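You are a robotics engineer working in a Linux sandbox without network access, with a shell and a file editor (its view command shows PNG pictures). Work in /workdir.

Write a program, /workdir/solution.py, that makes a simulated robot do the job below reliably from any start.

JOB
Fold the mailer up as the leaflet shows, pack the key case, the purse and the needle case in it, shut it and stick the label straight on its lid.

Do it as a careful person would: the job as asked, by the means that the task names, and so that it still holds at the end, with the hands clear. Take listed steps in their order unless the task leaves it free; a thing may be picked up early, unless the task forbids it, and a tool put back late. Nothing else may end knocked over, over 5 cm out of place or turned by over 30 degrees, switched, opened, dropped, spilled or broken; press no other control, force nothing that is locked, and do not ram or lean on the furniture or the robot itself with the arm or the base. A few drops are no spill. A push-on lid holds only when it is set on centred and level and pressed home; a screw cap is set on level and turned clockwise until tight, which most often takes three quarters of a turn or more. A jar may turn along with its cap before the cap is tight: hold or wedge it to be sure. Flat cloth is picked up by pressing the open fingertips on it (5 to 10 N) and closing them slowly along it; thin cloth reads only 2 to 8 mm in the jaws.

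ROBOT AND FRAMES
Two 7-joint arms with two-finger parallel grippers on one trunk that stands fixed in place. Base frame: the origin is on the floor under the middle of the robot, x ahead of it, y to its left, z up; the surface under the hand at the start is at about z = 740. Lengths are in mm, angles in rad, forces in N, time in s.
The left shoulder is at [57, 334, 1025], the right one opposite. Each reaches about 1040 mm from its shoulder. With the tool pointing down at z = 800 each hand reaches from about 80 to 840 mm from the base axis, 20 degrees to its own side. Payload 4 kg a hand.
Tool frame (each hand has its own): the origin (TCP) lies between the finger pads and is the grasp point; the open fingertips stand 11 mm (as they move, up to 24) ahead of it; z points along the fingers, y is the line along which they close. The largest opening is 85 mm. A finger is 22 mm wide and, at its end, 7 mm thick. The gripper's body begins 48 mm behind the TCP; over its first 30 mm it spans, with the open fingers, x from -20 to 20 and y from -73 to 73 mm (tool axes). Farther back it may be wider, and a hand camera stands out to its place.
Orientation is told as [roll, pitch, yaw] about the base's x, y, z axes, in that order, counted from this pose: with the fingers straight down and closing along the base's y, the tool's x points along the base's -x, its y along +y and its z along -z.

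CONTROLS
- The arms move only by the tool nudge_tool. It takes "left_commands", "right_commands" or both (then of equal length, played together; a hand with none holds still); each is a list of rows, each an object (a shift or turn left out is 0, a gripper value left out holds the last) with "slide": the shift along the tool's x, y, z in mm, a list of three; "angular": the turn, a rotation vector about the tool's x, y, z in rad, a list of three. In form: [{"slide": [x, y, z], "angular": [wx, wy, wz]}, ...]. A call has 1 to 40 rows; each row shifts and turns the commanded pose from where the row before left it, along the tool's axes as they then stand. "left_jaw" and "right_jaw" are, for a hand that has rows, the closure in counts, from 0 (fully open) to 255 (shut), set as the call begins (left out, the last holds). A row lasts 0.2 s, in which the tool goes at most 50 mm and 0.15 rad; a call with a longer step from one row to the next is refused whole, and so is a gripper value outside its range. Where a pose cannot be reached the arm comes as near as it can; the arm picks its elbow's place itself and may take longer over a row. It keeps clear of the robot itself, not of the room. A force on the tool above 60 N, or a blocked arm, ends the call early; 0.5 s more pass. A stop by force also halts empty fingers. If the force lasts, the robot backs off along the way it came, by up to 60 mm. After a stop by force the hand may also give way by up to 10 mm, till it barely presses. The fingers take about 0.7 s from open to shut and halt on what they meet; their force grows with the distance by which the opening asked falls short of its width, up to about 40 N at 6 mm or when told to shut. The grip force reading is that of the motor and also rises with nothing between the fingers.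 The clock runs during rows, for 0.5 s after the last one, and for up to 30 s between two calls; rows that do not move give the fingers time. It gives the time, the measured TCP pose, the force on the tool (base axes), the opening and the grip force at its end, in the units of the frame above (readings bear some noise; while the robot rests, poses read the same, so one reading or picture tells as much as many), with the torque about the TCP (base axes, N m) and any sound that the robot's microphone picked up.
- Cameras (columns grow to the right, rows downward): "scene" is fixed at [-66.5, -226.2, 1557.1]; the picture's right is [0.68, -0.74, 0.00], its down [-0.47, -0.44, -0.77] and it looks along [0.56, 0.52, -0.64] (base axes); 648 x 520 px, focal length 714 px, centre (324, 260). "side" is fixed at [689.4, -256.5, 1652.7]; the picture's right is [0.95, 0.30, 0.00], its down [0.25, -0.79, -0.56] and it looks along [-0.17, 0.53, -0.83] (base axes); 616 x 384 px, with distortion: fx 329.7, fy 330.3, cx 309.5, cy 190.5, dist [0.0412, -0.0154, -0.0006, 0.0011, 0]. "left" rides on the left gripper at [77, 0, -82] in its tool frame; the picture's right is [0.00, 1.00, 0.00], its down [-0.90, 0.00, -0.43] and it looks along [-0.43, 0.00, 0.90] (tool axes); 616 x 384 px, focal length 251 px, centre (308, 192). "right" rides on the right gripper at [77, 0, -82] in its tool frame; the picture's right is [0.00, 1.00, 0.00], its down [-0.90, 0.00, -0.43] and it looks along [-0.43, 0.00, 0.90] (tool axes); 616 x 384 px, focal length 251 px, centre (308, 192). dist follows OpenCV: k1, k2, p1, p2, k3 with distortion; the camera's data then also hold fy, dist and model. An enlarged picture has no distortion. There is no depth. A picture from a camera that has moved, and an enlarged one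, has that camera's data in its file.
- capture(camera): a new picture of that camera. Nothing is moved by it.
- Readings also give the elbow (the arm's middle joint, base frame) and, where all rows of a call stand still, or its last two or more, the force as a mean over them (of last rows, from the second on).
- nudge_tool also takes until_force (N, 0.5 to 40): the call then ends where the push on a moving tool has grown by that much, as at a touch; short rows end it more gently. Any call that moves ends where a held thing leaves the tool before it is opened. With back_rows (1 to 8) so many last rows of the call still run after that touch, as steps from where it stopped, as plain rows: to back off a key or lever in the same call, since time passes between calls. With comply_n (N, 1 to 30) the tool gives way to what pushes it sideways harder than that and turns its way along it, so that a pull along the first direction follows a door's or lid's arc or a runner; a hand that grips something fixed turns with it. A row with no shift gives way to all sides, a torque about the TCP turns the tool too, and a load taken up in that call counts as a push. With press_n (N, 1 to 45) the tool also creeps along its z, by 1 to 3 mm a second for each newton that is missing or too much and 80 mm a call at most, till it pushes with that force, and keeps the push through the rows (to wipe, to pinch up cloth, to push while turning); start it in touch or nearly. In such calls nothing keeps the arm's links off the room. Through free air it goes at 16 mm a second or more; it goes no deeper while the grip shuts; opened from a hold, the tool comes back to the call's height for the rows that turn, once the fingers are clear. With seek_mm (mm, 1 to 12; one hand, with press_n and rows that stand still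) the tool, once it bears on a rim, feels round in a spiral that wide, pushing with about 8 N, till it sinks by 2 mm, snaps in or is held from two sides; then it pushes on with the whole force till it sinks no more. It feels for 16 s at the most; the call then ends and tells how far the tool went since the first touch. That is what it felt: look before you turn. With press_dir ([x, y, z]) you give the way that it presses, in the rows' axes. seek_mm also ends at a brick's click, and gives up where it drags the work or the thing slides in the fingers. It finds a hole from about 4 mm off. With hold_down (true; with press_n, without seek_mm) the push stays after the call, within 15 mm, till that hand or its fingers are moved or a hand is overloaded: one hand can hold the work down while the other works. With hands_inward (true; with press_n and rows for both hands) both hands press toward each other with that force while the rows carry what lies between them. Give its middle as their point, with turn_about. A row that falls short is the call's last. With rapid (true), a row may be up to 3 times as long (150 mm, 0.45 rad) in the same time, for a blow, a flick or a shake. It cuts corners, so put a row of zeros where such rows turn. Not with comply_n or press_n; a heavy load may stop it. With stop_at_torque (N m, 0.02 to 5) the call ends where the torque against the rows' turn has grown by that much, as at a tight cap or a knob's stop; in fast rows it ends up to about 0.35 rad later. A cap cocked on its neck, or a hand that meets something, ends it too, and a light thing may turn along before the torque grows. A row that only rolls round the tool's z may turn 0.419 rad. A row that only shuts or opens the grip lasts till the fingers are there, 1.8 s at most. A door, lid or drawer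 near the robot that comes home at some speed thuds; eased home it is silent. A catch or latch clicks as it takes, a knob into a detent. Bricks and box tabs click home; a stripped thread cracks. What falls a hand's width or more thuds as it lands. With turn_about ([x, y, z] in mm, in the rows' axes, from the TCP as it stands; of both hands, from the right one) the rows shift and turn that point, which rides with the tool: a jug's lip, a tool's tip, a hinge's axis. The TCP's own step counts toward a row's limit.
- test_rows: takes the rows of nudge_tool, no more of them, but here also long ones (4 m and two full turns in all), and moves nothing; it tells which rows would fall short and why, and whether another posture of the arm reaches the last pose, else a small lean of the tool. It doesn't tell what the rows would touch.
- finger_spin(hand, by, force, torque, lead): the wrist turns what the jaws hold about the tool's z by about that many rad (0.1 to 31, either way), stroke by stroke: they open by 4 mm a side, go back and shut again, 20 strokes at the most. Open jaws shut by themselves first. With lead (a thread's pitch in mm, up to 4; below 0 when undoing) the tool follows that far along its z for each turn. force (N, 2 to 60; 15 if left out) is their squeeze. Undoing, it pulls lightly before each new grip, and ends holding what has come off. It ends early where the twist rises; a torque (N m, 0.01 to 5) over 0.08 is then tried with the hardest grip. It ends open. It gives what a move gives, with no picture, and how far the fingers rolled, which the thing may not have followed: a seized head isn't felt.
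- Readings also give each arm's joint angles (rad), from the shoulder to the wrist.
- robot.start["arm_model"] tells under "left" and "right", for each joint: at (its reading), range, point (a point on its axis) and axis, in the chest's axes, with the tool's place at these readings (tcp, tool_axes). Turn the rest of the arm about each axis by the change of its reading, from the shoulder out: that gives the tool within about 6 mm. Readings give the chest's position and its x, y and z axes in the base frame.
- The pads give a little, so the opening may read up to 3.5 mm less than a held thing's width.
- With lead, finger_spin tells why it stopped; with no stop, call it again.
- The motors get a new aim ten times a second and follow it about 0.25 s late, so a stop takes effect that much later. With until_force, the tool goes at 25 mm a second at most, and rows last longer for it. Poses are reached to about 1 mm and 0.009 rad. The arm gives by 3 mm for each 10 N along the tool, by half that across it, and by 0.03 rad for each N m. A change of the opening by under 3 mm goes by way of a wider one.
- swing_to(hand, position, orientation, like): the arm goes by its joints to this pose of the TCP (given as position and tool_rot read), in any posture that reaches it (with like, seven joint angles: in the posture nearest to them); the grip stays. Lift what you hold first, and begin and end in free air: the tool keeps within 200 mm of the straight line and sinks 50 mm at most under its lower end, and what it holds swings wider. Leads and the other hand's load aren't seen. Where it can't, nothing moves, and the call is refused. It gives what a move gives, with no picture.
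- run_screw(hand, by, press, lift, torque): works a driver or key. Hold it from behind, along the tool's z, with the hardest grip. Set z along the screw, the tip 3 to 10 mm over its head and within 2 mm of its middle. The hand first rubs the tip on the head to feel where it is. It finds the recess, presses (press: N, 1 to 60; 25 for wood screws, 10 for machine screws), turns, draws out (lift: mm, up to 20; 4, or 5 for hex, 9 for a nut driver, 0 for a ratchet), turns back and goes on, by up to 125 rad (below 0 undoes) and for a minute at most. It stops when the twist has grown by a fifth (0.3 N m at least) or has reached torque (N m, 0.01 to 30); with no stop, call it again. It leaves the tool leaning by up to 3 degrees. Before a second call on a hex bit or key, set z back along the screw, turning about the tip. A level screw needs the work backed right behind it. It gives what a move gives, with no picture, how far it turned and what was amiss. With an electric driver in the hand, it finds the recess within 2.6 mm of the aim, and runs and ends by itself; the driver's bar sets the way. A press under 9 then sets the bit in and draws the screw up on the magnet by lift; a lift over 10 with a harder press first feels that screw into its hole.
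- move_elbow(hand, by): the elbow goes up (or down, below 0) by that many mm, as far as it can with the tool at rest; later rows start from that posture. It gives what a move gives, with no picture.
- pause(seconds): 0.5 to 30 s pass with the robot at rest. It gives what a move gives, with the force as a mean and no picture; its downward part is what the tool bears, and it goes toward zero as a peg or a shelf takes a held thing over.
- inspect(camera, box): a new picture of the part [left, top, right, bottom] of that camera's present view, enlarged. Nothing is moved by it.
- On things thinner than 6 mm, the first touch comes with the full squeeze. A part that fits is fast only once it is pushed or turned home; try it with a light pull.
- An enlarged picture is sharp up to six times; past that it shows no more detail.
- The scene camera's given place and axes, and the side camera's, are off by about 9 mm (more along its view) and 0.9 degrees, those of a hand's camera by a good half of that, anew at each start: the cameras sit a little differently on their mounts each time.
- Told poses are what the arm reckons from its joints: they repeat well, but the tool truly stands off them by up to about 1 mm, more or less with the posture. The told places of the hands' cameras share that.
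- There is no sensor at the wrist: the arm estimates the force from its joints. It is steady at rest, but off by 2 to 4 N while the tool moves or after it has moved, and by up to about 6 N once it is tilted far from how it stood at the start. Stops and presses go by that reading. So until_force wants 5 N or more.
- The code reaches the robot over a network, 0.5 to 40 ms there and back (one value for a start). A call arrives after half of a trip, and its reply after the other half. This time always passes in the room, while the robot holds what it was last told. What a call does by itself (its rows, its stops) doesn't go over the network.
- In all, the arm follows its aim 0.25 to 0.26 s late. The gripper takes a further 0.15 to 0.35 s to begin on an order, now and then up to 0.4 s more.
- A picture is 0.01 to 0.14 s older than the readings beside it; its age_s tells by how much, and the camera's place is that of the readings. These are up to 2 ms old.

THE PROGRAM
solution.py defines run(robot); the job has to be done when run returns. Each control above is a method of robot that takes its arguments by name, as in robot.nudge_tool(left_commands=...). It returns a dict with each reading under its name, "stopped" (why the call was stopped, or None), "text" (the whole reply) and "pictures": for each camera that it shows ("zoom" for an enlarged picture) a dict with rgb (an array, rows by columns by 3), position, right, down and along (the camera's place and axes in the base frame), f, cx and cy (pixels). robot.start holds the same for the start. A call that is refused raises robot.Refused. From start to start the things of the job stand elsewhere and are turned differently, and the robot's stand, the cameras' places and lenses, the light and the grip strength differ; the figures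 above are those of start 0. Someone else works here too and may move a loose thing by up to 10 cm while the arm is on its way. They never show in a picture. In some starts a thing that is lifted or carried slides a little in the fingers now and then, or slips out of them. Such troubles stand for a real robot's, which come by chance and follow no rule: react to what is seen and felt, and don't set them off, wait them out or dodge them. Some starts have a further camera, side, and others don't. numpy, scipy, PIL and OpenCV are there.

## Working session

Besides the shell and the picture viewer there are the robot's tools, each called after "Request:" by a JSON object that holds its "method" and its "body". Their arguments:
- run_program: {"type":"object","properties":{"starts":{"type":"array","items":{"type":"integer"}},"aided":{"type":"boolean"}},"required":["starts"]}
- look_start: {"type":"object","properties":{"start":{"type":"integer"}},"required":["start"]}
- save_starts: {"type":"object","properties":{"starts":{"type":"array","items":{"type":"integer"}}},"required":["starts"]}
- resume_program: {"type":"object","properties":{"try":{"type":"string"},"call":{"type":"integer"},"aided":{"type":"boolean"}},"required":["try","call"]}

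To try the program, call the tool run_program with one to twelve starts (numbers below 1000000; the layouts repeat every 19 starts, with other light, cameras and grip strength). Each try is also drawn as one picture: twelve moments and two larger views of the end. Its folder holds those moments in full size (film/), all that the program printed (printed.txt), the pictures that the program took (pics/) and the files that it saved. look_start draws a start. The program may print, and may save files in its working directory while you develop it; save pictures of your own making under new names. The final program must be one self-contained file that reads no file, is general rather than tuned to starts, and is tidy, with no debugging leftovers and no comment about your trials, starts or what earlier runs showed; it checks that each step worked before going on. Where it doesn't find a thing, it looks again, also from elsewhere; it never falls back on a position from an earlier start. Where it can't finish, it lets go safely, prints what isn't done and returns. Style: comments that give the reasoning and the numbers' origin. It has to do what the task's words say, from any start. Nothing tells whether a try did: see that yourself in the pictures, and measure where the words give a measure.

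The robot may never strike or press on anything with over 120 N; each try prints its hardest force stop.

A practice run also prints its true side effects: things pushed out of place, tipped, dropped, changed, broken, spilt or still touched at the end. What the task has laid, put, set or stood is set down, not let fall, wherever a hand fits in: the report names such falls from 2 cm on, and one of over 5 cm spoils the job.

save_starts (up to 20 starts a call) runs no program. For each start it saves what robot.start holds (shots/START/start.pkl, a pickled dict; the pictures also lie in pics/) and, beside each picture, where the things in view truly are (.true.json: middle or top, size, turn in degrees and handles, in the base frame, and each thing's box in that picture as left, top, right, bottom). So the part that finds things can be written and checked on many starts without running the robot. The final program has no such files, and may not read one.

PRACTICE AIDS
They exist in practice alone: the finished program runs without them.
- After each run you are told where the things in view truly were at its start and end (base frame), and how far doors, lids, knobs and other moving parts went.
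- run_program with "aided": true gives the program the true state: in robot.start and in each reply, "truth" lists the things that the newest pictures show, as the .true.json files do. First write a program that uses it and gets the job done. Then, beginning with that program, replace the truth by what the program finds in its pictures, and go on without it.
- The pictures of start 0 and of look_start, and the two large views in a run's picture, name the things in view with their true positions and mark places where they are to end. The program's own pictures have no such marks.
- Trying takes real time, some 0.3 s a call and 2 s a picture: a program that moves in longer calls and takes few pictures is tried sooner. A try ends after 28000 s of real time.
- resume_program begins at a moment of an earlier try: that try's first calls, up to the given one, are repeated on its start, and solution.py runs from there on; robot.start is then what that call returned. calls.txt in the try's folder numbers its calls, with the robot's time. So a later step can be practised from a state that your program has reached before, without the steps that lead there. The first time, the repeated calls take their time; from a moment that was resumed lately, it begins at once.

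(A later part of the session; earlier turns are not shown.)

```bash
cd /workdir && cat dev/tail.py dev/build.sh; cat tmp/extra.py; ls runs | tail -30
```

```text
# =========================================================================== development harness
import pickle, time, traceback, base64
np.set_printoptions(precision=1, suppress=True, linewidth=200)
TRUE = {n: 'mailer ' + {'front': 'front wall', 'back': 'back wall', 'flap': 'tuck flap'}.get(n, n.replace('outer', 'outer wall').replace('inner', 'inner wall').replace('top', 'wall top').replace('wing', 'lid wing')) for n in PANELS if n != 'bottom'}
LIM = np.array([3.05, 2.2, 3.05, 2.53, 3.05, 2.03, 3.05])
LOG = open('log.txt', 'w', buffering=1)
def log(*a): print(*a, file=LOG)
short = lambda n: ''.join(w[0] for w in n.split()) if ' ' in n else n


class Spy:
    def __init__(s, robot, n=0):
        s._r, s.start, s.Refused, s.n, s.T, s.new, s.t, s.trace = robot, robot.start, robot.Refused, n, {}, {}, 0, []
        s.take(robot.start)

    def take(s, r):
        t = r.get('truth') or []
        s.new = {x['name']: x for x in (t['things'] if isinstance(t, dict) else t)}
        s.T.update(s.new)

    def __getattr__(s, name):
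        def call(**k):
            s.n += 1
            try: r = getattr(s._r, name)(**k)
            except s.Refused as e:
                log('  #%d REFUSED %s' % (s.n, str(e)[:300])); raise
            if name in ('capture', 'inspect'): s.take(r)
            s.t = r.get('t', s.t)
            if name == 'test_rows' and 'short' in r['text']: log('  #%d test of %d rows: %s' % (s.n, len(k['left_commands']), r['text'][:160]))
            if name == 'swing_to': log('  #%d swing %s %.0f s from %s to %s' % (s.n, k['hand'], r['t'] - s.trace[-1][2]['t'], np.round(s.trace[-1][2][k['hand'] + '_joint angles'], 1).tolist(), np.round(r[k['hand'] + '_joint angles'], 1).tolist()))
            if name != 'capture' and 'left_position' in r:
                s.trace.append((s.n, name, {a: b for a, b in r.items() if a not in ('pictures', 'truth')}, {a: b for a, b in k.items() if 'commands' not in a}))
                for h in HANDS:
                    q = np.array(r[h + '_joint angles'])
                    if (h + '_commands' in k) and ((LIM - np.abs(q)).min() < 0.02 or q[3] < 0.05): log('  #%d limit %s %s' % (s.n, h, np.round(q, 2).tolist()))
                if r['stopped'] and 'as much as was asked' not in r['stopped']: log('  #%d STOP %s' % (s.n, r['stopped'][:110]))
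                for l in r['text'].split('\n'):
                    if 'short by' in l or re.search('click|thud|crack|sound', l): log('  #%d %s' % (s.n, l[:200]))
            return r
        return call


def true_mailer(T):
    P, Q = [], []
    for n, (par, pt, way, _) in PANELS.items():
        if par == 'bottom' and TRUE[n] in T: P.append(pt); Q.append(T[TRUE[n]]['pivot'][:2])
    if 'mailer' in T: P.append((0, 0)); Q.append(T['mailer']['centre'][:2])
    if len(P) < 2: return None
    P, Q = np.array(P, float), np.array(Q); p, q = P - P.mean(0), Q - Q.mean(0)
    a = np.degrees(np.arctan2((p[:, 0] * q[:, 1] - p[:, 1] * q[:, 0]).sum(), (p * q).sum()))
    if 'mailer' in T and len(P) < 4: a = T['mailer']['yaw']
    m = Mailer(*(Q.mean(0) - turn_z(a)[:2, :2] @ P.mean(0)), a)
    m.angles = {n: T[k]['now'] for n, k in TRUE.items() if k in T}
    return m


class Dev(Job):
    FALLBACK = False

    def __init__(s, robot):
        super().__init__(robot); s.spy = robot; s.records = []; s.tag = ''

    def view(s, hand):
        v = s.last = super().view(hand); m = s.mailer
        s.records.append(dict(n=s.spy.n, hand=hand, tag=s.tag, w=s.arms.width(hand), mount=v.camera.mount.copy(), table=v.camera.table, truth=s.spy.new,
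                              belief=m and (*m.centre[:2], m.yaw, dict(m.angles)), poses={h: s.arms.pose(h) for h in HANDS}, widths={h: s.arms.width(h) for h in HANDS}))
        return v

    def report(s, what, names=(), fallback=True):
        m, t = s.mailer, true_mailer(s.spy.new)
        s.records[-1].update(what=what, after=(*m.centre[:2], m.yaw, dict(m.angles)))
        if t is None:
            return log('#%d t%.0f %s %s' % (s.spy.n, s.spy.t, s.tag, what[0]), m.centre[:2], '%.1f' % m.yaw, *['%s=%.0f' % (short(n), m.angles[n]) for n in names])
        d = t.local(m.centre)[:2]; dy = wrap(m.yaw - t.yaw)
        off = {n: m.angles[n] - a for n, a in t.angles.items()}
        bad = np.hypot(*d) > 5 or abs(dy) > 2 or any(abs(off.get(n, 0)) > 8 for n in names)
        log('#%d t%.0f %s %s at %s %.0f err %s %.1f' % (s.spy.n, s.spy.t, s.tag, what[0], t.centre[:2].round().astype(int), t.yaw, d, dy),
            *['%s=%.0f(%.0f)' % (short(n), m.angles[n], t.angles.get(n, np.nan)) for n in names], '|',
            *['%s %.0f(%.0f)' % (short(n), m.angles[n], t.angles[n]) for n, o in off.items() if abs(o) > 6 and n not in names],
            *(['tilt', s.spy.new['mailer']['tilt']] if s.spy.new.get('mailer', {}).get('tilt') else []), 'q%.2f' % agreement(m, [s.last]).mean(), '<<< BAD' if bad else '')
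        if bad and s.FALLBACK and fallback:
            m.centre, m.yaw = t.centre, t.yaw; m.angles.update(t.angles)

    def look(s, *a, **k):
        super().look(*a, **k); s.report(('look', a, k), [n for n in k if n in PANELS])

    def measure(s, hand, name, *a, **k):
        super().measure(hand, name, *a, **k); s.report(('measure', (hand, name, *a), k), [name] + [n for n in k if n in PANELS]); return s.mailer.angles[name]

    def find_blank_again(s):
        super().find_blank_again(); s.report(('blank',))

    def things(s, what, names):
        for n in names:
            p, t = s.label if n == 'label' else s.items[n], s.spy.new.get(n)
            if t: log('#%d t%.0f %s %s true %s %s tilt %s err %s %.0f' % (s.spy.n, s.spy.t, what, n, t['centre'], t['yaw'], t['tilt'], p.centre[:2] - t['centre'][:2], wrap(p.yaw - t['yaw'], 180)))

    def survey(s):
        super().survey(); s.spy.new = s.spy.T; s.report(('survey',)); s.things('survey', [*ITEMS, 'label'])
        log('edge', s.room.edge, 'mounts', *[c.mount for c in s.cameras.values()])

    def drag(s, path):
        log('drag to', path[-1].centre[:2], '%.0f' % path[-1].yaw, 'B', s.packing.centre[:2], s.packing.yaw, 'C', s.shutting.centre[:2]); super().drag(path)

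    def pick(s, name, leans):
        r = super().pick(name, leans); s.things('picked lean %s spin %.0f w%.1f' % (r, s.arms.aim['left'][5], s.arms.width('left')), [name]); return r

    def find_label_again(s):
        super().find_label_again(); s.things('again', ['label'])

    def pack(s, name, *a):
        def spy_find(n, v, g=GRID, level=0.0, f=find_item):
            p = f(n, v, g, level); t = s.spy.new.get(n)
            if level: log('  held', n, p and (s.mailer.local(p.centre)[:2], wrap(p.yaw - s.mailer.yaw, 180)), 'true', t and s.mailer.local(vec(*t['centre'])))
            return p
        real = find_item; globals()['find_item'] = spy_find
        try: super().pack(name, *a)
        finally: globals()['find_item'] = real
        s.report(('look', ('left',), {'back': 2}), ['back']); t = s.spy.new.get(name)
        if t: log('packed', name, s.mailer.local(vec(*t['centre'])), 'yaw', wrap(t['yaw'] - s.mailer.yaw, 180), 'tilt', t['tilt'])

    def held_label(s, e):
        p = super().held_label(e); t = s.spy.new.get('label')
        if t: log('held label: seen', e.local(p.centre), '%.1f' % wrap(p.yaw - e.yaw), 'true', e.local(vec(*t['centre'])), '%.1f' % wrap(t['yaw'] - e.yaw), 'tilt', t['tilt'])
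        return p

    def calibrate(s):
        was = [c.mount.copy() for c in s.cameras.values()]; super().calibrate(); s.report(('calibrate',))
        log('mount change', *[np.round(c.mount - w, 2).tolist() for c, w in zip(s.cameras.values(), was)])

    def stick(s, *a):
        s.things('peeled', ['label']); log('askew', a)
        try: super().stick(*a)
        finally:
            t, m = s.spy.new.get('label'), true_mailer(s.spy.new)
            if t and m: log('label on lid', m.local(vec(*t['centre'])), 'yaw %.1f' % wrap(t['yaw'] - m.yaw), 'tilt', t['tilt'], t['foot_top_z'])

    def state(s):
        d = {k: v for k, v in vars(s).items() if k not in ('arms', 'spy', 'records', 'last')}
        flat = lambda o: ('@', type(o).__name__, {k: flat(v) for k, v in vars(o).items()}) if type(o).__name__ in ('Camera', 'Mailer', 'Place', 'Room') else {k: flat(v) for k, v in o.items()} if isinstance(o, dict) else o
        return dict(job=flat(d), aim=s.arms.aim, n=s.spy.n)

    def restore(s, state):
        def build(o):
            if isinstance(o, tuple) and len(o) == 3 and isinstance(o[0], str) and o[0] == '@':
                x = object.__new__(globals()[o[1]]); vars(x).update({k: build(v) for k, v in o[2].items()}); return x
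            return {k: build(v) for k, v in o.items()} if isinstance(o, dict) else o
        vars(s).update(build(state['job'])); s.arms.aim = state['aim']; s.spy.n = state['n']


def _tagged(name):
    def f(s, *a, **k):
        was, s.tag = s.tag, name + ''.join('_' + x for x in a if isinstance(x, str)).replace(' ', '_')
        try: return getattr(Job, name)(s, *a, **k)
        finally: s.tag = was
    return f
for _n in ('ear', 'side_wall', 'raise_lid', 'peel'): setattr(Dev, _n, _tagged(_n))


def dev_run(robot, until=None, state=None, first=None, extra=None, cls=None):
    import zlib
    spy = Spy(robot); job = (cls or Dev)(spy); t0 = time.time()
    steps = job.steps(); names = [f.__name__ for _, f in steps]
    if state: job.restore(pickle.loads(zlib.decompress(base64.b64decode(state))))
    try:
        for (_, step), name in list(zip(steps, names))[names.index(first) if first else 0:]:
            if name == until: break
            job.tag = name
            open('state_%s.txt' % name, 'wb').write(base64.b64encode(zlib.compress(pickle.dumps(job.state()))))
            log('== %s #%d t%.0f real %.0f' % (name, spy.n, spy.t, time.time() - t0))
            step()
        if extra: extra(job)
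        print('OK t%.0f real %.0f' % (spy.t, time.time() - t0)); log('OK t%.0f real %.0f' % (spy.t, time.time() - t0))
    except (Failed, robot.Refused) as e:
        print('FAILED in', job.tag, e); log('FAILED #%d t%.0f' % (spy.n, spy.t), job.tag, e, [l.split(', in ')[1].split()[0] + ':' + re.search(r'line (\d+)', l)[1] for l in traceback.format_tb(e.__traceback__) if ', in ' in l][1:])
        for c in ('scene', *HANDS): spy.capture(camera=c)
        log({short(n): spy.T[k]['now'] for n, k in TRUE.items() if k in spy.T})
        job.withdraw()
    except Exception:
        log(traceback.format_exc()); print(traceback.format_exc()[-400:])
    finally:
        pickle.dump(job.records, open('records.pkl', 'wb')); pickle.dump(spy.trace, open('trace.pkl', 'wb'))
#!/bin/bash
# build.sh final | build.sh 'dev_run arguments' [state file]   (extra code on tmp/extra.py if EXTRA=1)
cd /workdir
if [ "$1" = final ]; then cat src/*.py > solution.py; else
cat src/*.py dev/tail.py > solution.py
[ -n "$EXTRA" ] && cat tmp/extra.py >> solution.py
if [ -n "$2" ]; then echo "STATE='$(cat $2)'" >> solution.py; else echo "STATE=None" >> solution.py; fi
printf "\ndef run(robot):\n    dev_run(robot, state=STATE, $1)\n" >> solution.py; fi
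python -m py_compile solution.py && wc -l solution.py

class Diag(Dev):
    def snap(s, what):
        s.spy.capture(camera='scene'); T = dict(s.spy.new); s.spy.capture(camera='right'); T.update(s.spy.new)
        t = true_mailer(T); m = s.mailer
        log(what, t and t.centre[:2], t and '%.1f' % t.yaw, {short(n): T[k]['now'] for n, k in TRUE.items() if k in T and n in ('back', 'lid', 'flap', 'left wing', 'right wing', 'right top')},
            'tilt', T.get('mailer', {}).get('tilt'), 'L', s.where('left')[:3], s.arms.force('left') @ turn_z(m.yaw), 'R', s.where('right')[:3], s.arms.force('right') @ turn_z(m.yaw))

    def crease_flap(self):
        m = self.mailer
        stop = vec(92.5, -33, 82, 0, -68, 90)
        before = raised(backed(stop, 60), 15)

        def push(fold, tilt=38):
            reach = np.interp(tilt + fold, (60, 85, 95, 125), (46, 51, 33, 43))
            return touching(*on_panel(lid_angles(m.angles['back'], tilt, flap=fold), 'flap', 30, 249.6 + reach), (-15, 0, 90))
        self.go('right', [(170, -120, 150, 5, -40, 90), before], 0)
        self.look('both', place=4, lid=3, flap=4)
        self.go('right', [raised(stop, 5)], speed=60); self.snap('at stop')
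        self.pin('right', 0, 29); self.snap('pinned')
        start = min(m.angles['flap'], 30)
        self.go('left', [(-160, -10, 270, -15, 0, 90), raised(push(start, 25), 45), raised(push(start, 25), 5)], 0); self.snap('over')
        self.go('left', [push(start, 33)], speed=50, loaded=True); self.snap('33')
        for fold in np.linspace(start, 108, 11):
            self.go('left', [push(fold)], speed=50, loaded=True); self.snap('fold %.0f' % fold)
        self.arms.wait(8); self.snap('dwelt')
        for p in [push(fold) for fold in (95, 80, 65, 50)] + [push(40, 28)]:
            self.go('left', [p], speed=70); self.snap('back')
        raise Failed('enough')

    def withdraw(s): pass


class Lab(Dev):
    def steps(s): return [('', s.survey), ('', s.trial)]

    def trial(s):
        _, _, C = s.room.places(s.items); m = s.mailer; m.centre, m.yaw = C.centre.copy(), C.yaw
        s.arms.go({'right': [vec(440, -110, TABLE + 240, 0, 0, 0)]})
        real = fit_label
        def spy_fit(place, views, **k):
            r = real(place, views, **k); t = s.spy.new.get('label')
            if t and k.get('loose') == 3: log('  fit', len(views), '%.2f' % r, Place(*t['centre'][:2], t['yaw']).local(place.centre)[:2], '%.1f' % wrap(place.yaw - t['yaw']))
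            return r
        globals()['fit_label'] = spy_fit
        askew = s.peel(); s.things('peeled', ['label']); log('askew', askew)
        log('forces', [round(r['right_contact_force'][2], 1) for _, _, r, _ in s.spy.trace[-8:]])
        aim = Place(*m.point((20, 0, 0))[:2], m.yaw, TABLE + 72)
        lay = lambda roll, slope, up=0: aim.out(label_pose(roll, askew) + vec(0, 61 * (1 - cosd(slope)), 61 * sind(slope) + up, 0, 0, 0))
        s.go('left', [(-120, 60, 230, 0, 0, 90)], 85)
        s.arms.elbow_out['right'] = 50
        s.arms.go({'right': [lay(15, 28, 70), lay(0, 28, 15)]}, speed=150, spin_rate=20)
        s.go('left', [(15, 50, 185, 0, 0, 90)])
        x, y, z = aim.point((0, 5, 32)); s.held_label(Place(x, y, aim.yaw, z))


def both_run(robot):
    if robot.start['t'] > 100: dev_run(robot, state=STATE, first='shut', cls=Diag)
    else: dev_run(robot, cls=Lab)
070_start64
070_start65
070_start66
070_start67
070_start70
070_start71
070_start72
070_start73
070_start74
071_start62
071_start63
071_start66
071_start67
071_start70
071_start72
071_start73
071_start74
071_start78
071_start80
071_start84
071_start87
072_start24
072_start29
072_start42
072_start62
072_start63
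072_start67
072_start70
072_start80
073_start78
```

```bash
cd /workdir && cat runs/073_start78/log.txt; for d in runs/071_*; do echo == $d; sed -n '/== wings/,$p' $d/log.txt | cut -c1-220; done
```

```text
== shut #434 t0 real 0
#441 t795 shut look at [606 235] -93 err [-0.3 -1.7] -0.1 lid=28(nan) flap=11(10) | q0.29 
at stop [606.2 235. ] -93.0 {'lid': 27.4, 'lw': 83.2, 'rt': 91.8, 'rw': 83.3} tilt 0 L [-170.8  -22.3  159.4] [-0.4 -0.8  1. ] R [ 93.5 -32.4  86.4] [ 0.2  2.1 -5.1]
pinned [606.2 235. ] -93.0 {'lid': 27.3, 'lw': 83.1, 'rt': 92.1, 'rw': 85.7} tilt 0 L [-170.6  -22.8  159.8] [-0.8 -0.8  1.3] R [ 92.4 -32.5  80.5] [ 6.5 -4.8 18.5]
over [607. 236.] -92.9 {'back': 88.7, 'lid': 27.1, 'flap': 10.5, 'rt': 93.7, 'rw': 84.9} tilt 0 L [ 28.7  -0.5 222. ] [-1.3  0.2  1.4] R [ 92.4 -32.5  80.1] [ 9.5 -6.8 28.2]
33 [607.3 236. ] -93.0 {'back': 88.7, 'lid': 28.0, 'flap': 31.8, 'rt': 94.2, 'rw': 85.2} tilt 0 L [ 30.7 -19.9 205.7] [-2.3 -0.2  3.9] R [ 92.4 -32.5  80.2] [ 9.1 -6.6 28. ]
fold 11 [607.3 236. ] -93.0 {'back': 88.7, 'lid': 28.8, 'flap': 43.3, 'rt': 94.3, 'rw': 86.1} tilt 0 L [ 30.8 -31.5 197.3] [-1.   0.   3.4] R [ 92.4 -32.5  80.2] [ 9.  -6.1 27.4]
fold 21 [607.3 236. ] -93.0 {'back': 88.7, 'lid': 30.1, 'flap': 47.1, 'rt': 94.3, 'rw': 86.8} tilt 0 L [ 30.6 -35.4 190.9] [-1.7  1.4  2.9] R [ 92.4 -32.5  80.1] [ 9.3 -6.6 27.9]
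fold 30 [607.2 236. ] -93.0 {'lid': 30.2, 'flap': 53.6, 'lw': 85.0, 'rt': 94.3, 'rw': 86.8} tilt 0 L [ 30.4 -41.6 185.3] [-1.3  2.   3. ] R [ 92.4 -32.5  80.1] [ 9.  -6.5 27.8]
fold 40 [607.2 236. ] -93.0 {'lid': 30.2, 'flap': 60.5, 'lw': 85.1, 'rt': 94.3, 'rw': 86.8} tilt 0 L [ 30.7 -45.4 177.8] [-0.9  2.   3.5] R [ 92.4 -32.5  80.1] [ 9.  -6.4 27.7]
fold 50 [607.5 236. ] -93.0 {'lid': 30.2, 'flap': 69.4, 'lw': 85.1, 'rt': 94.3, 'rw': 86.8} tilt 0 L [ 30.5 -45.5 170.5] [-1.   1.9  5.1] R [ 92.4 -32.5  80.1] [ 8.8 -6.2 27.7]
fold 59 [607.5 236. ] -93.0 {'lid': 30.2, 'flap': 76.7, 'lw': 85.0, 'rt': 94.3, 'rw': 86.7} tilt 0 L [ 30.8 -53.  163.3] [-1.1  0.3  4.2] R [ 92.4 -32.5  80.1] [ 8.8 -6.3 27.7]
fold 69 [607.5 236. ] -93.0 {'lid': 30.2, 'flap': 82.4, 'lw': 85.1, 'rt': 94.3, 'rw': 86.7} tilt 0 L [ 30.8 -55.4 156.9] [-1.2  0.   4.7] R [ 92.4 -32.5  80.1] [ 8.7 -6.  27.2]
fold 79 [607.5 236. ] -93.0 {'lid': 30.1, 'flap': 88.9, 'lw': 85.0, 'rt': 94.3, 'rw': 86.7} tilt 0 L [ 30.7 -56.5 149.6] [-1.9 -1.1  5.3] R [ 92.4 -32.5  80.2] [ 8.8 -6.3 27.6]
fold 89 [607.5 236. ] -93.0 {'lid': 30.1, 'flap': 96.1, 'lw': 85.0, 'rt': 94.3, 'rw': 86.7} tilt 0 L [ 30.3 -55.2 141.4] [-0.7 -1.4  4.4] R [ 92.4 -32.5  80.2] [ 8.3 -5.9 27.3]
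fold 98 [607.5 236. ] -93.0 {'lid': 30.1, 'flap': 102.7, 'lw': 85.0, 'rt': 94.3, 'rw': 86.7} tilt 0 L [ 30.3 -50.8 135.8] [-0.7 -1.7  3.8] R [ 92.4 -32.5  80.2] [ 8.4 -5.7 27.1]
fold 108 [607.8 236. ] -93.0 {'lid': 30.0, 'flap': 109.5, 'lw': 85.0, 'rt': 94.3, 'rw': 86.7} tilt 0 L [ 30.4 -45.6 130.6] [-1.3 -2.8  3. ] R [ 92.4 -32.5  80.2] [ 8.6 -6.  27.5]
dwelt [608.2 236.6] -93.0 {'lid': 30.0, 'flap': 109.4, 'lw': 85.0, 'rt': 94.3, 'rw': 86.7} tilt 0 L [ 30.2 -45.4 130.6] [-2.  -2.   2.5] R [ 92.2 -32.   80.2] [ 8.1 -5.2 28.4]
back [608.2 236.6] -93.0 {'lid': 30.0, 'flap': 100.7, 'lw': 85.0, 'rt': 94.3, 'rw': 86.7} tilt 0 L [ 30.  -51.9 137.6] [-1.5 -1.5  2.3] R [ 92.2 -32.   80.2] [ 7.9 -4.8 28.3]
back [608.2 236.6] -93.0 {'lid': 24.8, 'flap': 65.4, 'lw': 81.3, 'rt': 94.3, 'rw': 83.6} tilt 0 L [ 30.1 -56.  147.5] [-1.5 -0.4  1.4] R [ 92.2 -32.   80.2] [ 8.  -4.9 28.5]
back [608.2 237. ] -93.0 {'lid': 24.0, 'flap': 63.1, 'lw': 80.8, 'rt': 94.3, 'rw': 83.2} tilt 0 L [ 30.4 -54.5 159.1] [-0.3 -0.   0.9] R [ 92.2 -32.   80.2] [ 8.4 -5.2 28.6]
back [608.3 237. ] -93.0 {'back': 88.7, 'lid': 20.4, 'flap': 61.6, 'rt': 94.3, 'rw': 56.2} tilt 0 L [ 30.1 -46.8 168.4] [-1.8 -1.   1. ] R [ 92.2 -32.   80.2] [ 8.  -4.9 28.5]
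back [608.3 237. ] -93.0 {'back': 88.7, 'lid': 11.9, 'flap': 52.4, 'rt': 94.3, 'rw': 56.2} tilt 0 L [ 30.2 -24.1 195.7] [-2.2 -0.5  1.3] R [ 92.2 -32.   80.2] [ 7.7 -4.9 28.3]
FAILED #505 t831 shut enough ['shut:1685', 'crease_flap:2051']
{'front': 85.8, 'back': 88.7, 'lid': 11.9, 'flap': 52.4, 'lo': 89.6, 'lt': 92.4, 'li': 87.0, 'lfe': 89.5, 'lbe': 89.5, 'lw': 55.3, 'ro': 90.4, 'rt': 94.3, 'ri': 86.1, 'rfe': 90.1, 'rbe': 90.0, 'rw': 56.2}
== runs/071_start62
== wings #401 t727 real 1484
#432 t785 wings measure at [602 236] -94 err [1.3 1.4] 0.8 lid=35(nan) back=85(nan) | q0.36 
== shut #432 t785 real 1593
#439 t794 shut look at [602 235] -94 err [0.9 0.6] 0.1 lid=35(nan) flap=11(10) | q0.38 
#452 t828 shut measure at [603 236] -93 err [1.2 0.2] -0.3 flap=64(66) lid=31(29) | q0.32 
#462 t840 shut look at [604 236] -94 err [ 1. -1.] 0.3 lid=30(nan) flap=62(66) | q0.42 
#466 t847 shut look at [604 236] -94 err [ 1.7 -0.2] 0.4 back=87(87) lid=28(28) | q0.39 
  #469 STOP stopped in row 6 (left hand): the held thing left the tool; the commanded pose is now the measured one
  #472 STOP stopped in row 5 (right hand): the held thing left the tool; the commanded pose is now the measured one
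#475 t870 shut measure at [604 242] -92 err [ 1.6 -0.2] -0.1 lid=90(91) | q0.31 
== label_lid #479 t875 real 1806
#488 t887 again label true [587.0, 20.0, 815.0] -124.0 tilt 0 err [ 0.3 -0.9] -0
#504 t910 peeled label true [562.0, 37.0, 879.0] -121.0 tilt 37 err [ 25.3 -18. ] -3
askew (25,)
#508 t916 label_lid look at [604 242] -92 err [-2.4  1.6] -0.1 | q0.40 
label on lid [ 16.6   9.4 119. ] yaw 3.0 tilt 13 [849.0, 870.0]
FAILED #514 t929 label_lid the label is not in the hand ['label_lid:1793', 'stick:1961', 'stick:1770', 'held_label:1951', 'held_label:1750']
{'front': 85.9, 'back': 87.0, 'lid': 91.1, 'flap': 88.5, 'lo': 89.6, 'lt': 92.5, 'li': 87.9, 'lfe': 89.5, 'lbe': 89.5, 'lw': 88.1, 'ro': 89.7, 'rt': 93.9, 'ri': 86.4, 'rfe': 89.5, 'rbe': 89.6, 'rw': 88.1}
== runs/071_start63
== wings #414 t740 real 1428
#446 t796 wings measure at [603 234] -93 err [ 0.3 -1.2] 0.2 lid=33(35) back=86(nan) | q0.44 
== shut #446 t796 real 1533
#453 t805 shut look at [603 234] -93 err [ 0.3 -0.8] -0.4 lid=35(nan) flap=8(8) | q0.33 
#467 t841 shut measure at [604 235] -93 err [ 0.2 -1.1] 0.5 flap=70(61) lid=35(38) | q0.28 <<< BAD
#477 t854 shut look at [605 235] -93 err [ 0.7 -1.3] 0.1 lid=36(38) flap=65(61) | q0.40 
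#481 t861 shut look at [604 235] -93 err [ 0.7 -0.8] 0.3 back=86(87) lid=36(37) | q0.44 
  #484 STOP stopped in row 5 (left hand): the held thing left the tool; the commanded pose is now the measured one
#489 t885 shut measure at [603 237] -91 err [ 0.7 -0.6] -0.2 lid=89(91) | q0.40 
  #490 STOP stopped in row 3 (right hand): the held thing left the tool; the commanded pose is now the measured one
== label_lid #494 t891 real 1754
#503 t904 again label true [733.0, -69.0, 815.0] -87.0 tilt 0 err [ 0.6 -1.4] 0
#519 t928 peeled label true [691.0, -71.0, 869.0] -89.0 tilt 65 err [42.7  0.5] 2
askew (5,)
#523 t933 label_lid look at [604 237] -91 err [-1.6 -1.6] -0.1 | q0.42 
held label: seen [-2. -2.  0.] 3.1 true [-1.5 -0.8  1. ] -0.9 tilt 24
label on lid [18.9  1.8 70. ] yaw 0.0 tilt 2 [808.0, 812.0]
OK t991 real 1939
== runs/071_start66
== runs/071_start67
== wings #437 t774 real 1552
#470 t835 wings measure at [603 233] -93 err [2.9 0.4] 0.4 lid=29(28) back=85(nan) | q0.41 
== shut #470 t835 real 1668
#477 t844 shut look at [604 233] -93 err [1.2 0.1] 0.2 lid=29(nan) flap=10(9) | q0.25 
#490 t878 shut measure at [605 233] -93 err [ 0.  -0.2] 0.7 flap=65(66) lid=30(29) | q0.27 
#500 t890 shut look at [605 234] -93 err [ 0.1 -1.2] 0.2 lid=30(29) flap=62(66) | q0.36 
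#504 t897 shut look at [605 234] -93 err [ 2.2 -0.3] -0.5 back=86(87) lid=30(28) | q0.41 
  #507 STOP stopped in row 6 (left hand): the held thing left the tool; the commanded pose is now the measured one
#512 t920 shut measure at [605 234] -92 err [2.9 1.4] 0.1 lid=88(91) | q0.27 
  #513 STOP stopped in row 4 (right hand): the held thing left the tool; the commanded pose is now the measured one
== label_lid #517 t926 real 1884
#526 t939 again label true [672.0, -25.0, 815.0] -119.0 tilt 0 err [ 0.6 -2.6] 0
#541 t961 peeled label true [641.0, -5.0, 865.0] -116.0 tilt 57 err [ 31.6 -22.6] -3
askew (25,)
#545 t967 label_lid look at [605 235] -92 err [-2.5  0.6] 0.0 | q0.38 
held label: seen [-1.5  0.2  3.4] 3.1 true [-2.7  0.3  6. ] 3.0 tilt 29
label on lid [161.9  11.7  75. ] yaw -3.0 tilt 0 [815.0, 816.0]
OK t1028 real 2071
== runs/071_start70
== wings #415 t748 real 1516
#448 t807 wings measure at [605 234] -94 err [ 0.4 -1.4] 0.2 lid=35(34) back=86(nan) | q0.41 
== shut #448 t807 real 1629
#455 t815 shut look at [604 234] -94 err [ 0.6 -1.1] -0.3 lid=35(nan) flap=12(9) | q0.33 
#468 t848 shut measure at [605 235] -94 err [-0.3  0.2] -0.5 flap=-1(61) lid=35(38) | q0.18 <<< BAD
#472 t851 shut look at [606 235] -94 err [-0.4 -0.1] -0.5 lid=35(37) flap=1(61) | q0.26 <<< BAD
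#483 t883 shut measure at [607 235] -94 err [-0.7 -0.5] -0.6 flap=78(63) lid=34(37) | q0.19 <<< BAD
#493 t894 shut look at [607 235] -95 err [-1. -1.] 0.8 lid=33(37) flap=72(63) | q0.39 <<< BAD
#497 t901 shut look at [607 235] -94 err [ 0.8 -0.5] 0.1 back=87(87) lid=32(36) | q0.41 
  #500 STOP stopped in row 3 (left hand): the held thing left the tool; the commanded pose is now the measured one
#505 t924 shut measure at [607 235] -94 err [ 0.2 -0.8] 0.2 lid=89(91) | q0.31 
  #506 STOP stopped in row 3 (right hand): the held thing left the tool; the commanded pose is now the measured one
== label_lid #510 t930 real 1945
#518 t941 again label true [788.0, -24.0, 815.0] -117.0 tilt 0 err [-0.2  0.5] 0
#533 t962 peeled label true [753.0, -4.0, 866.0] -118.0 tilt 65 err [ 34.9 -19.5] 2
askew (25,)
#537 t967 label_lid look at [607 236] -94 err [-2.  -0.6] 0.3 | q0.40 
held label: seen [-2.8  2.3  0.3] 3.5 true [-1.4  2.6  0. ] -0.3 tilt 23
label on lid [18.9  1.2 70. ] yaw 0.0 tilt 2 [808.0, 812.0]
OK t1028 real 2123
== runs/071_start72
== wings #417 t735 real 1447
#450 t794 wings measure at [604 233] -93 err [ 0.3 -1.1] -0.2 lid=37(37) back=84(nan) | rt 93(87) q0.39 
== shut #450 t794 real 1563
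#457 t804 shut look at [604 233] -93 err [-0.9 -0.4] 0.0 lid=38(nan) flap=11(12) | rt 93(87) q0.32 
#470 t839 shut measure at [605 233] -94 err [ 0.6 -0.6] -0.2 flap=71(63) lid=37(39) | q0.37 
#482 t855 shut look at [603 227] -93 err [-1.4  0.1] -0.1 lid=39(38) flap=64(63) | q0.43 
#486 t861 shut look at [603 227] -93 err [0.5 0.2] 0.2 back=86(86) lid=36(38) | q0.40 
  #489 STOP stopped in row 5 (left hand): the held thing left the tool; the commanded pose is now the measured one
#494 t885 shut measure at [603 227] -93 err [ 0.5 -1. ] 0.2 lid=89(91) | q0.34 
  #495 STOP stopped in row 4 (right hand): the held thing left the tool; the commanded pose is now the measured one
== label_lid #499 t892 real 1784
#507 t903 again label true [757.0, -6.0, 815.0] -103.0 tilt 0 err [1.4 0.3] -0
#522 t926 peeled label true [718.0, 5.0, 868.0] -104.0 tilt 65 err [ 40.4 -10.7] 0
askew (20,)
#526 t931 label_lid look at [603 227] -93 err [-3.2 -0.5] 0.6 | q0.40 
held label: seen [-3.1  1.5  0.1] 3.4 true [-1.  0.  0.] 0.4 tilt 24
label on lid [19.9  1.4 70. ] yaw 0.0 tilt 2 [808.0, 812.0]
OK t990 real 1976
== runs/071_start73
== wings #434 t777 real 1538
  #438 swing left 9 s from [0.4, 0.1, 0.9, 1.7, 2.8, -0.4, -2.4] to [-0.4, 0.1, -0.1, 1.7, 0.0, 0.4, -0.0]
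#472 t853 wings measure at [606 234] -93 err [ 2.3 -0.7] 0.7 lid=36(35) back=85(nan) | q0.46 
== shut #472 t853 real 1676
#479 t863 shut look at [606 234] -93 err [ 2.3 -2. ] -0.7 lid=37(nan) flap=7(8) | q0.37 
#492 t896 shut measure at [607 235] -93 err [ 1.9 -0.2] 0.5 flap=61(61) lid=36(34) | q0.30 
#503 t910 shut look at [607 234] -93 err [-2.1 -3.2] -1.2 lid=35(34) flap=60(61) | q0.34 
#507 t918 shut look at [607 234] -93 err [ 1.7 -0.2] 0.4 back=85(87) lid=35(34) | q0.46 
  #510 STOP stopped in row 7 (left hand): the held thing left the tool; the commanded pose is now the measured one
#515 t940 shut measure at [606 236] -92 err [ 2.1 -0.2] 0.2 lid=89(91) | q0.40 
  #516 STOP stopped in row 3 (right hand): the held thing left the tool; the commanded pose is now the measured one
== label_lid #520 t945 real 1899
#529 t959 again label true [769.0, -1.0, 815.0] -91.0 tilt 0 err [-0.1 -2.5] 0
#544 t980 peeled label true [729.0, 0.0, 868.0] -93.0 tilt 65 err [39.8 -3.5] 2
askew (15,)
#548 t985 label_lid look at [607 236] -92 err [2.2 0.4] 0.4 | q0.44 
held label: seen [-2.2  0.4 -0.4] 2.3 true [-3.   0.4 -1. ] -1.4 tilt 24
label on lid [21.4  2.1 70. ] yaw 0.0 tilt 2 [808.0, 812.0]
OK t1044 real 2082
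== runs/071_start74
== wings #365 t662 real 1368
#398 t722 wings measure at [603 294] -94 err [ 0.5 -0.6] 0.3 lid=37(nan) back=84(nan) | q0.39 
== shut #398 t722 real 1479
#405 t730 shut look at [603 294] -94 err [ 0.2 -1.1] -0.0 lid=37(nan) flap=10(10) | q0.28 
#418 t764 shut measure at [604 295] -94 err [ 0.7 -1.2] 0.3 flap=67(61) lid=38(39) | q0.21 
#428 t777 shut look at [604 295] -94 err [-0.2 -1.2] -0.1 lid=38(nan) flap=62(61) | q0.41 
#432 t784 shut look at [604 295] -94 err [ 0.8 -1.2] -0.1 back=85(nan) lid=36(38) | q0.39 
  #435 STOP stopped in row 5 (left hand): the held thing left the tool; the commanded pose is now the measured one
#440 t807 shut measure at [604 296] -93 err [0.9 0.5] 0.4 lid=89(91) | q0.30 
  #441 STOP stopped in row 3 (right hand): the held thing left the tool; the commanded pose is now the measured one
== label_lid #445 t813 real 1695
#453 t826 again label true [606.0, 61.0, 815.0] -65.0 tilt 0 err [ 0.2 -0.4] 0
#468 t847 peeled label true [567.0, 44.0, 870.0] -67.0 tilt 65 err [39.2 16.7] 2
askew (5,)
#472 t852 label_lid look at [604 297] -94 err [-2.2  0.9] -0.3 | q0.36 
held label: seen [-2.7  2.3 -0.3] 1.5 true [-1.4  2.  -1. ] -1.7 tilt 24
label on lid [18.  -0.8 70. ] yaw -1.0 tilt 2 [808.0, 812.0]
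OK t913 real 1889
== runs/071_start78
== wings #403 t729 real 1487
#434 t787 wings measure at [606 235] -93 err [ 0.6 -0.5] 0.4 lid=29(nan) back=87(nan) | q0.36 
== shut #434 t787 real 1599
#441 t796 shut look at [606 235] -93 err [-0.5 -1.7] -0.1 lid=28(nan) flap=11(10) | q0.27 
#454 t830 shut measure at [608 236] -93 err [ 0.4 -1. ] 0.6 flap=63(nan) lid=26(22) | lw 87(54) rw 87(56) q0.12 
#465 t845 shut look at [608 236] -93 err [ 0.9 -1.5] -0.2 lid=23(22) flap=70(37) | lw 87(54) rw 87(56) q0.33 <<< BAD
#469 t852 shut look at [607 239] -93 err [ 0.4 -1. ] 0.5 back=88(88) lid=22(22) | lw 87(54) rw 87(60) q0.29 
  #470 STOP stopped in row 7 (right hand): the held thing left the tool; the commanded pose is now the measured one
  #473 STOP stopped in row 8 (left hand): the arm was blocked; the commanded pose is now the measured one
FAILED #473 t868 shut a move was stopped: stopped in row 8 (left hand): the arm was blocked; the commanded pose is now the measured  ['shut:1693', 'go:1117', 'both:1133']
{'front': 85.8, 'back': 88.7, 'lid': 23.0, 'flap': 123.4, 'lo': 89.6, 'lt': 94.9, 'li': 87.0, 'lfe': 89.5, 'lbe': 89.5, 'lw': 48.1, 'ro': 89.6, 'rt': 94.9, 'ri': 85.4, 'rfe': 89.5, 'rbe': 89.5, 'rw': 54.9}
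  #478 STOP stopped in row 4 (left hand): the held thing left the tool; the commanded pose is now the measured one
== runs/071_start80
== wings #424 t770 real 1564
#457 t831 wings measure at [603 233] -93 err [2.3 0.4] 0.8 lid=32(30) back=84(nan) | q0.42 
== shut #457 t831 real 1683
#464 t840 shut look at [603 233] -93 err [ 1.7 -0.1] 0.3 lid=32(nan) flap=10(9) | q0.30 
#477 t874 shut measure at [605 234] -93 err [ 0.  -0.5] 1.0 flap=53(62) lid=37(37) | q0.20 <<< BAD
#487 t886 shut look at [605 234] -93 err [ 0.7 -0.5] 1.0 lid=36(36) flap=57(62) | q0.30 
#491 t893 shut look at [605 234] -93 err [2.  0.1] 0.3 back=84(86) lid=35(36) | q0.44 
  #494 STOP stopped in row 6 (left hand): the held thing left the tool; the commanded pose is now the measured one
#499 t916 shut measure at [605 235] -92 err [2.2 0.7] 0.6 lid=89(91) | q0.35 
  #500 STOP stopped in row 2 (right hand): the held thing left the tool; the commanded pose is now the measured one
== label_lid #504 t922 real 1901
#512 t933 again label true [727.0, -20.0, 815.0] -127.0 tilt 0 err [ 0.  -4.3] 0
#528 t957 peeled label true [706.0, -5.0, 886.0] -125.0 tilt 16 err [ 21.  -19.2] -2
askew (25,)
#532 t962 label_lid look at [605 235] -92 err [-3.1 -0.6] 1.0 | q0.39 
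label on lid [ 10.8   3.7 125. ] yaw 5.0 tilt 33 [838.0, 891.0]
FAILED #537 t974 label_lid the label is not in the hand ['label_lid:1793', 'stick:1961', 'stick:1770', 'held_label:1951', 'held_label:1750']
{'front': 85.1, 'back': 91.1, 'lid': 91.1, 'flap': 88.5, 'lo': 89.6, 'lt': 91.7, 'li': 88.7, 'lfe': 89.5, 'lbe': 89.6, 'lw': 88.1, 'ro': 89.6, 'rt': 90.3, 'ri': 90.0, 'rfe': 89.5, 'rbe': 89.6, 'rw': 88.2}
== runs/071_start84
== wings #417 t755 real 1505
#449 t814 wings measure at [570 183] -75 err [-63.2  46.4] -18.7 lid=39(39) back=84(nan) | q-0.39 <<< BAD
== shut #449 t814 real 1620
#456 t823 shut look at [570 183] -75 err [-60.8  21.9] -4.8 lid=38(39) flap=10(9) | q-0.30 <<< BAD
#470 t857 shut measure at [570 183] -74 err [-60.8  25.8] -5.5 flap=91(10) lid=38(46) | q-0.13 <<< BAD
#480 t870 shut look at [558 206] -78 err [-9.4 -0.7] 3.0 lid=39(46) flap=92(10) | q-0.05 <<< BAD
#484 t876 shut look at [557 208] -78 err [2.  1.1] 1.8 back=86(87) lid=44(44) | q0.39 
#491 t900 shut measure at [557 209] -77 err [1.1 1.4] 1.6 lid=74(72) | q0.31 
FAILED #491 t900 shut the lid did not stay shut ['shut:1698']
{'front': 88.2, 'back': 91.1, 'lid': 72.2, 'flap': 10.2, 'lo': 89.6, 'lt': 90.8, 'li': 87.1, 'lfe': 89.5, 'lbe': 89.5, 'lw': 88.1, 'ro': 90.3, 'rt': 91.1, 'ri': 89.3, 'rfe': 90.0, 'rbe': 90.0, 'rw': 88.6}
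  #498 STOP stopped in row 3 (right hand): the held thing left the tool; the commanded pose is now the measured one
== runs/071_start87
== wings #427 t764 real 1535
#459 t822 wings measure at [603 233] -92 err [2.  0.5] -0.1 lid=37(nan) back=85(nan) | q0.39 
== shut #459 t822 real 1647
#466 t831 shut look at [603 233] -92 err [0.7 0.5] 0.1 lid=37(nan) flap=9(9) | q0.32 
#479 t864 shut measure at [604 234] -92 err [2.  0.9] 0.1 flap=63(63) lid=39(38) | q0.23 
#490 t878 shut look at [604 234] -92 err [1.8 1.3] -0.1 lid=39(38) flap=62(63) | q0.33 
#494 t884 shut look at [604 234] -92 err [2.3 1.1] 0.6 back=84(86) lid=39(37) | q0.36 
  #497 STOP stopped in row 7 (left hand): the held thing left the tool; the commanded pose is now the measured one
#502 t908 shut measure at [602 236] -91 err [ 2.4 -0.1] 0.4 lid=94(91) | q0.42 
  #503 STOP stopped in row 3 (right hand): the held thing left the tool; the commanded pose is now the measured one
== label_lid #507 t913 real 1872
#515 t923 again label true [641.0, -2.0, 815.0] -107.0 tilt 0 err [ 0.4 -2.5] 0
#530 t945 peeled label true [602.0, 10.0, 868.0] -108.0 tilt 65 err [ 39.4 -14.6] 1
askew (20,)
#534 t950 label_lid look at [602 236] -91 err [1.5 0.6] 0.2 | q0.41 
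held label: seen [-2.4  0.6  0.6] 2.7 true [-2.5  0.4  2. ] -0.2 tilt 23
label on lid [21.4  2.2 70. ] yaw 0.0 tilt 2 [808.0, 812.0]
OK t1009 real 2055
```

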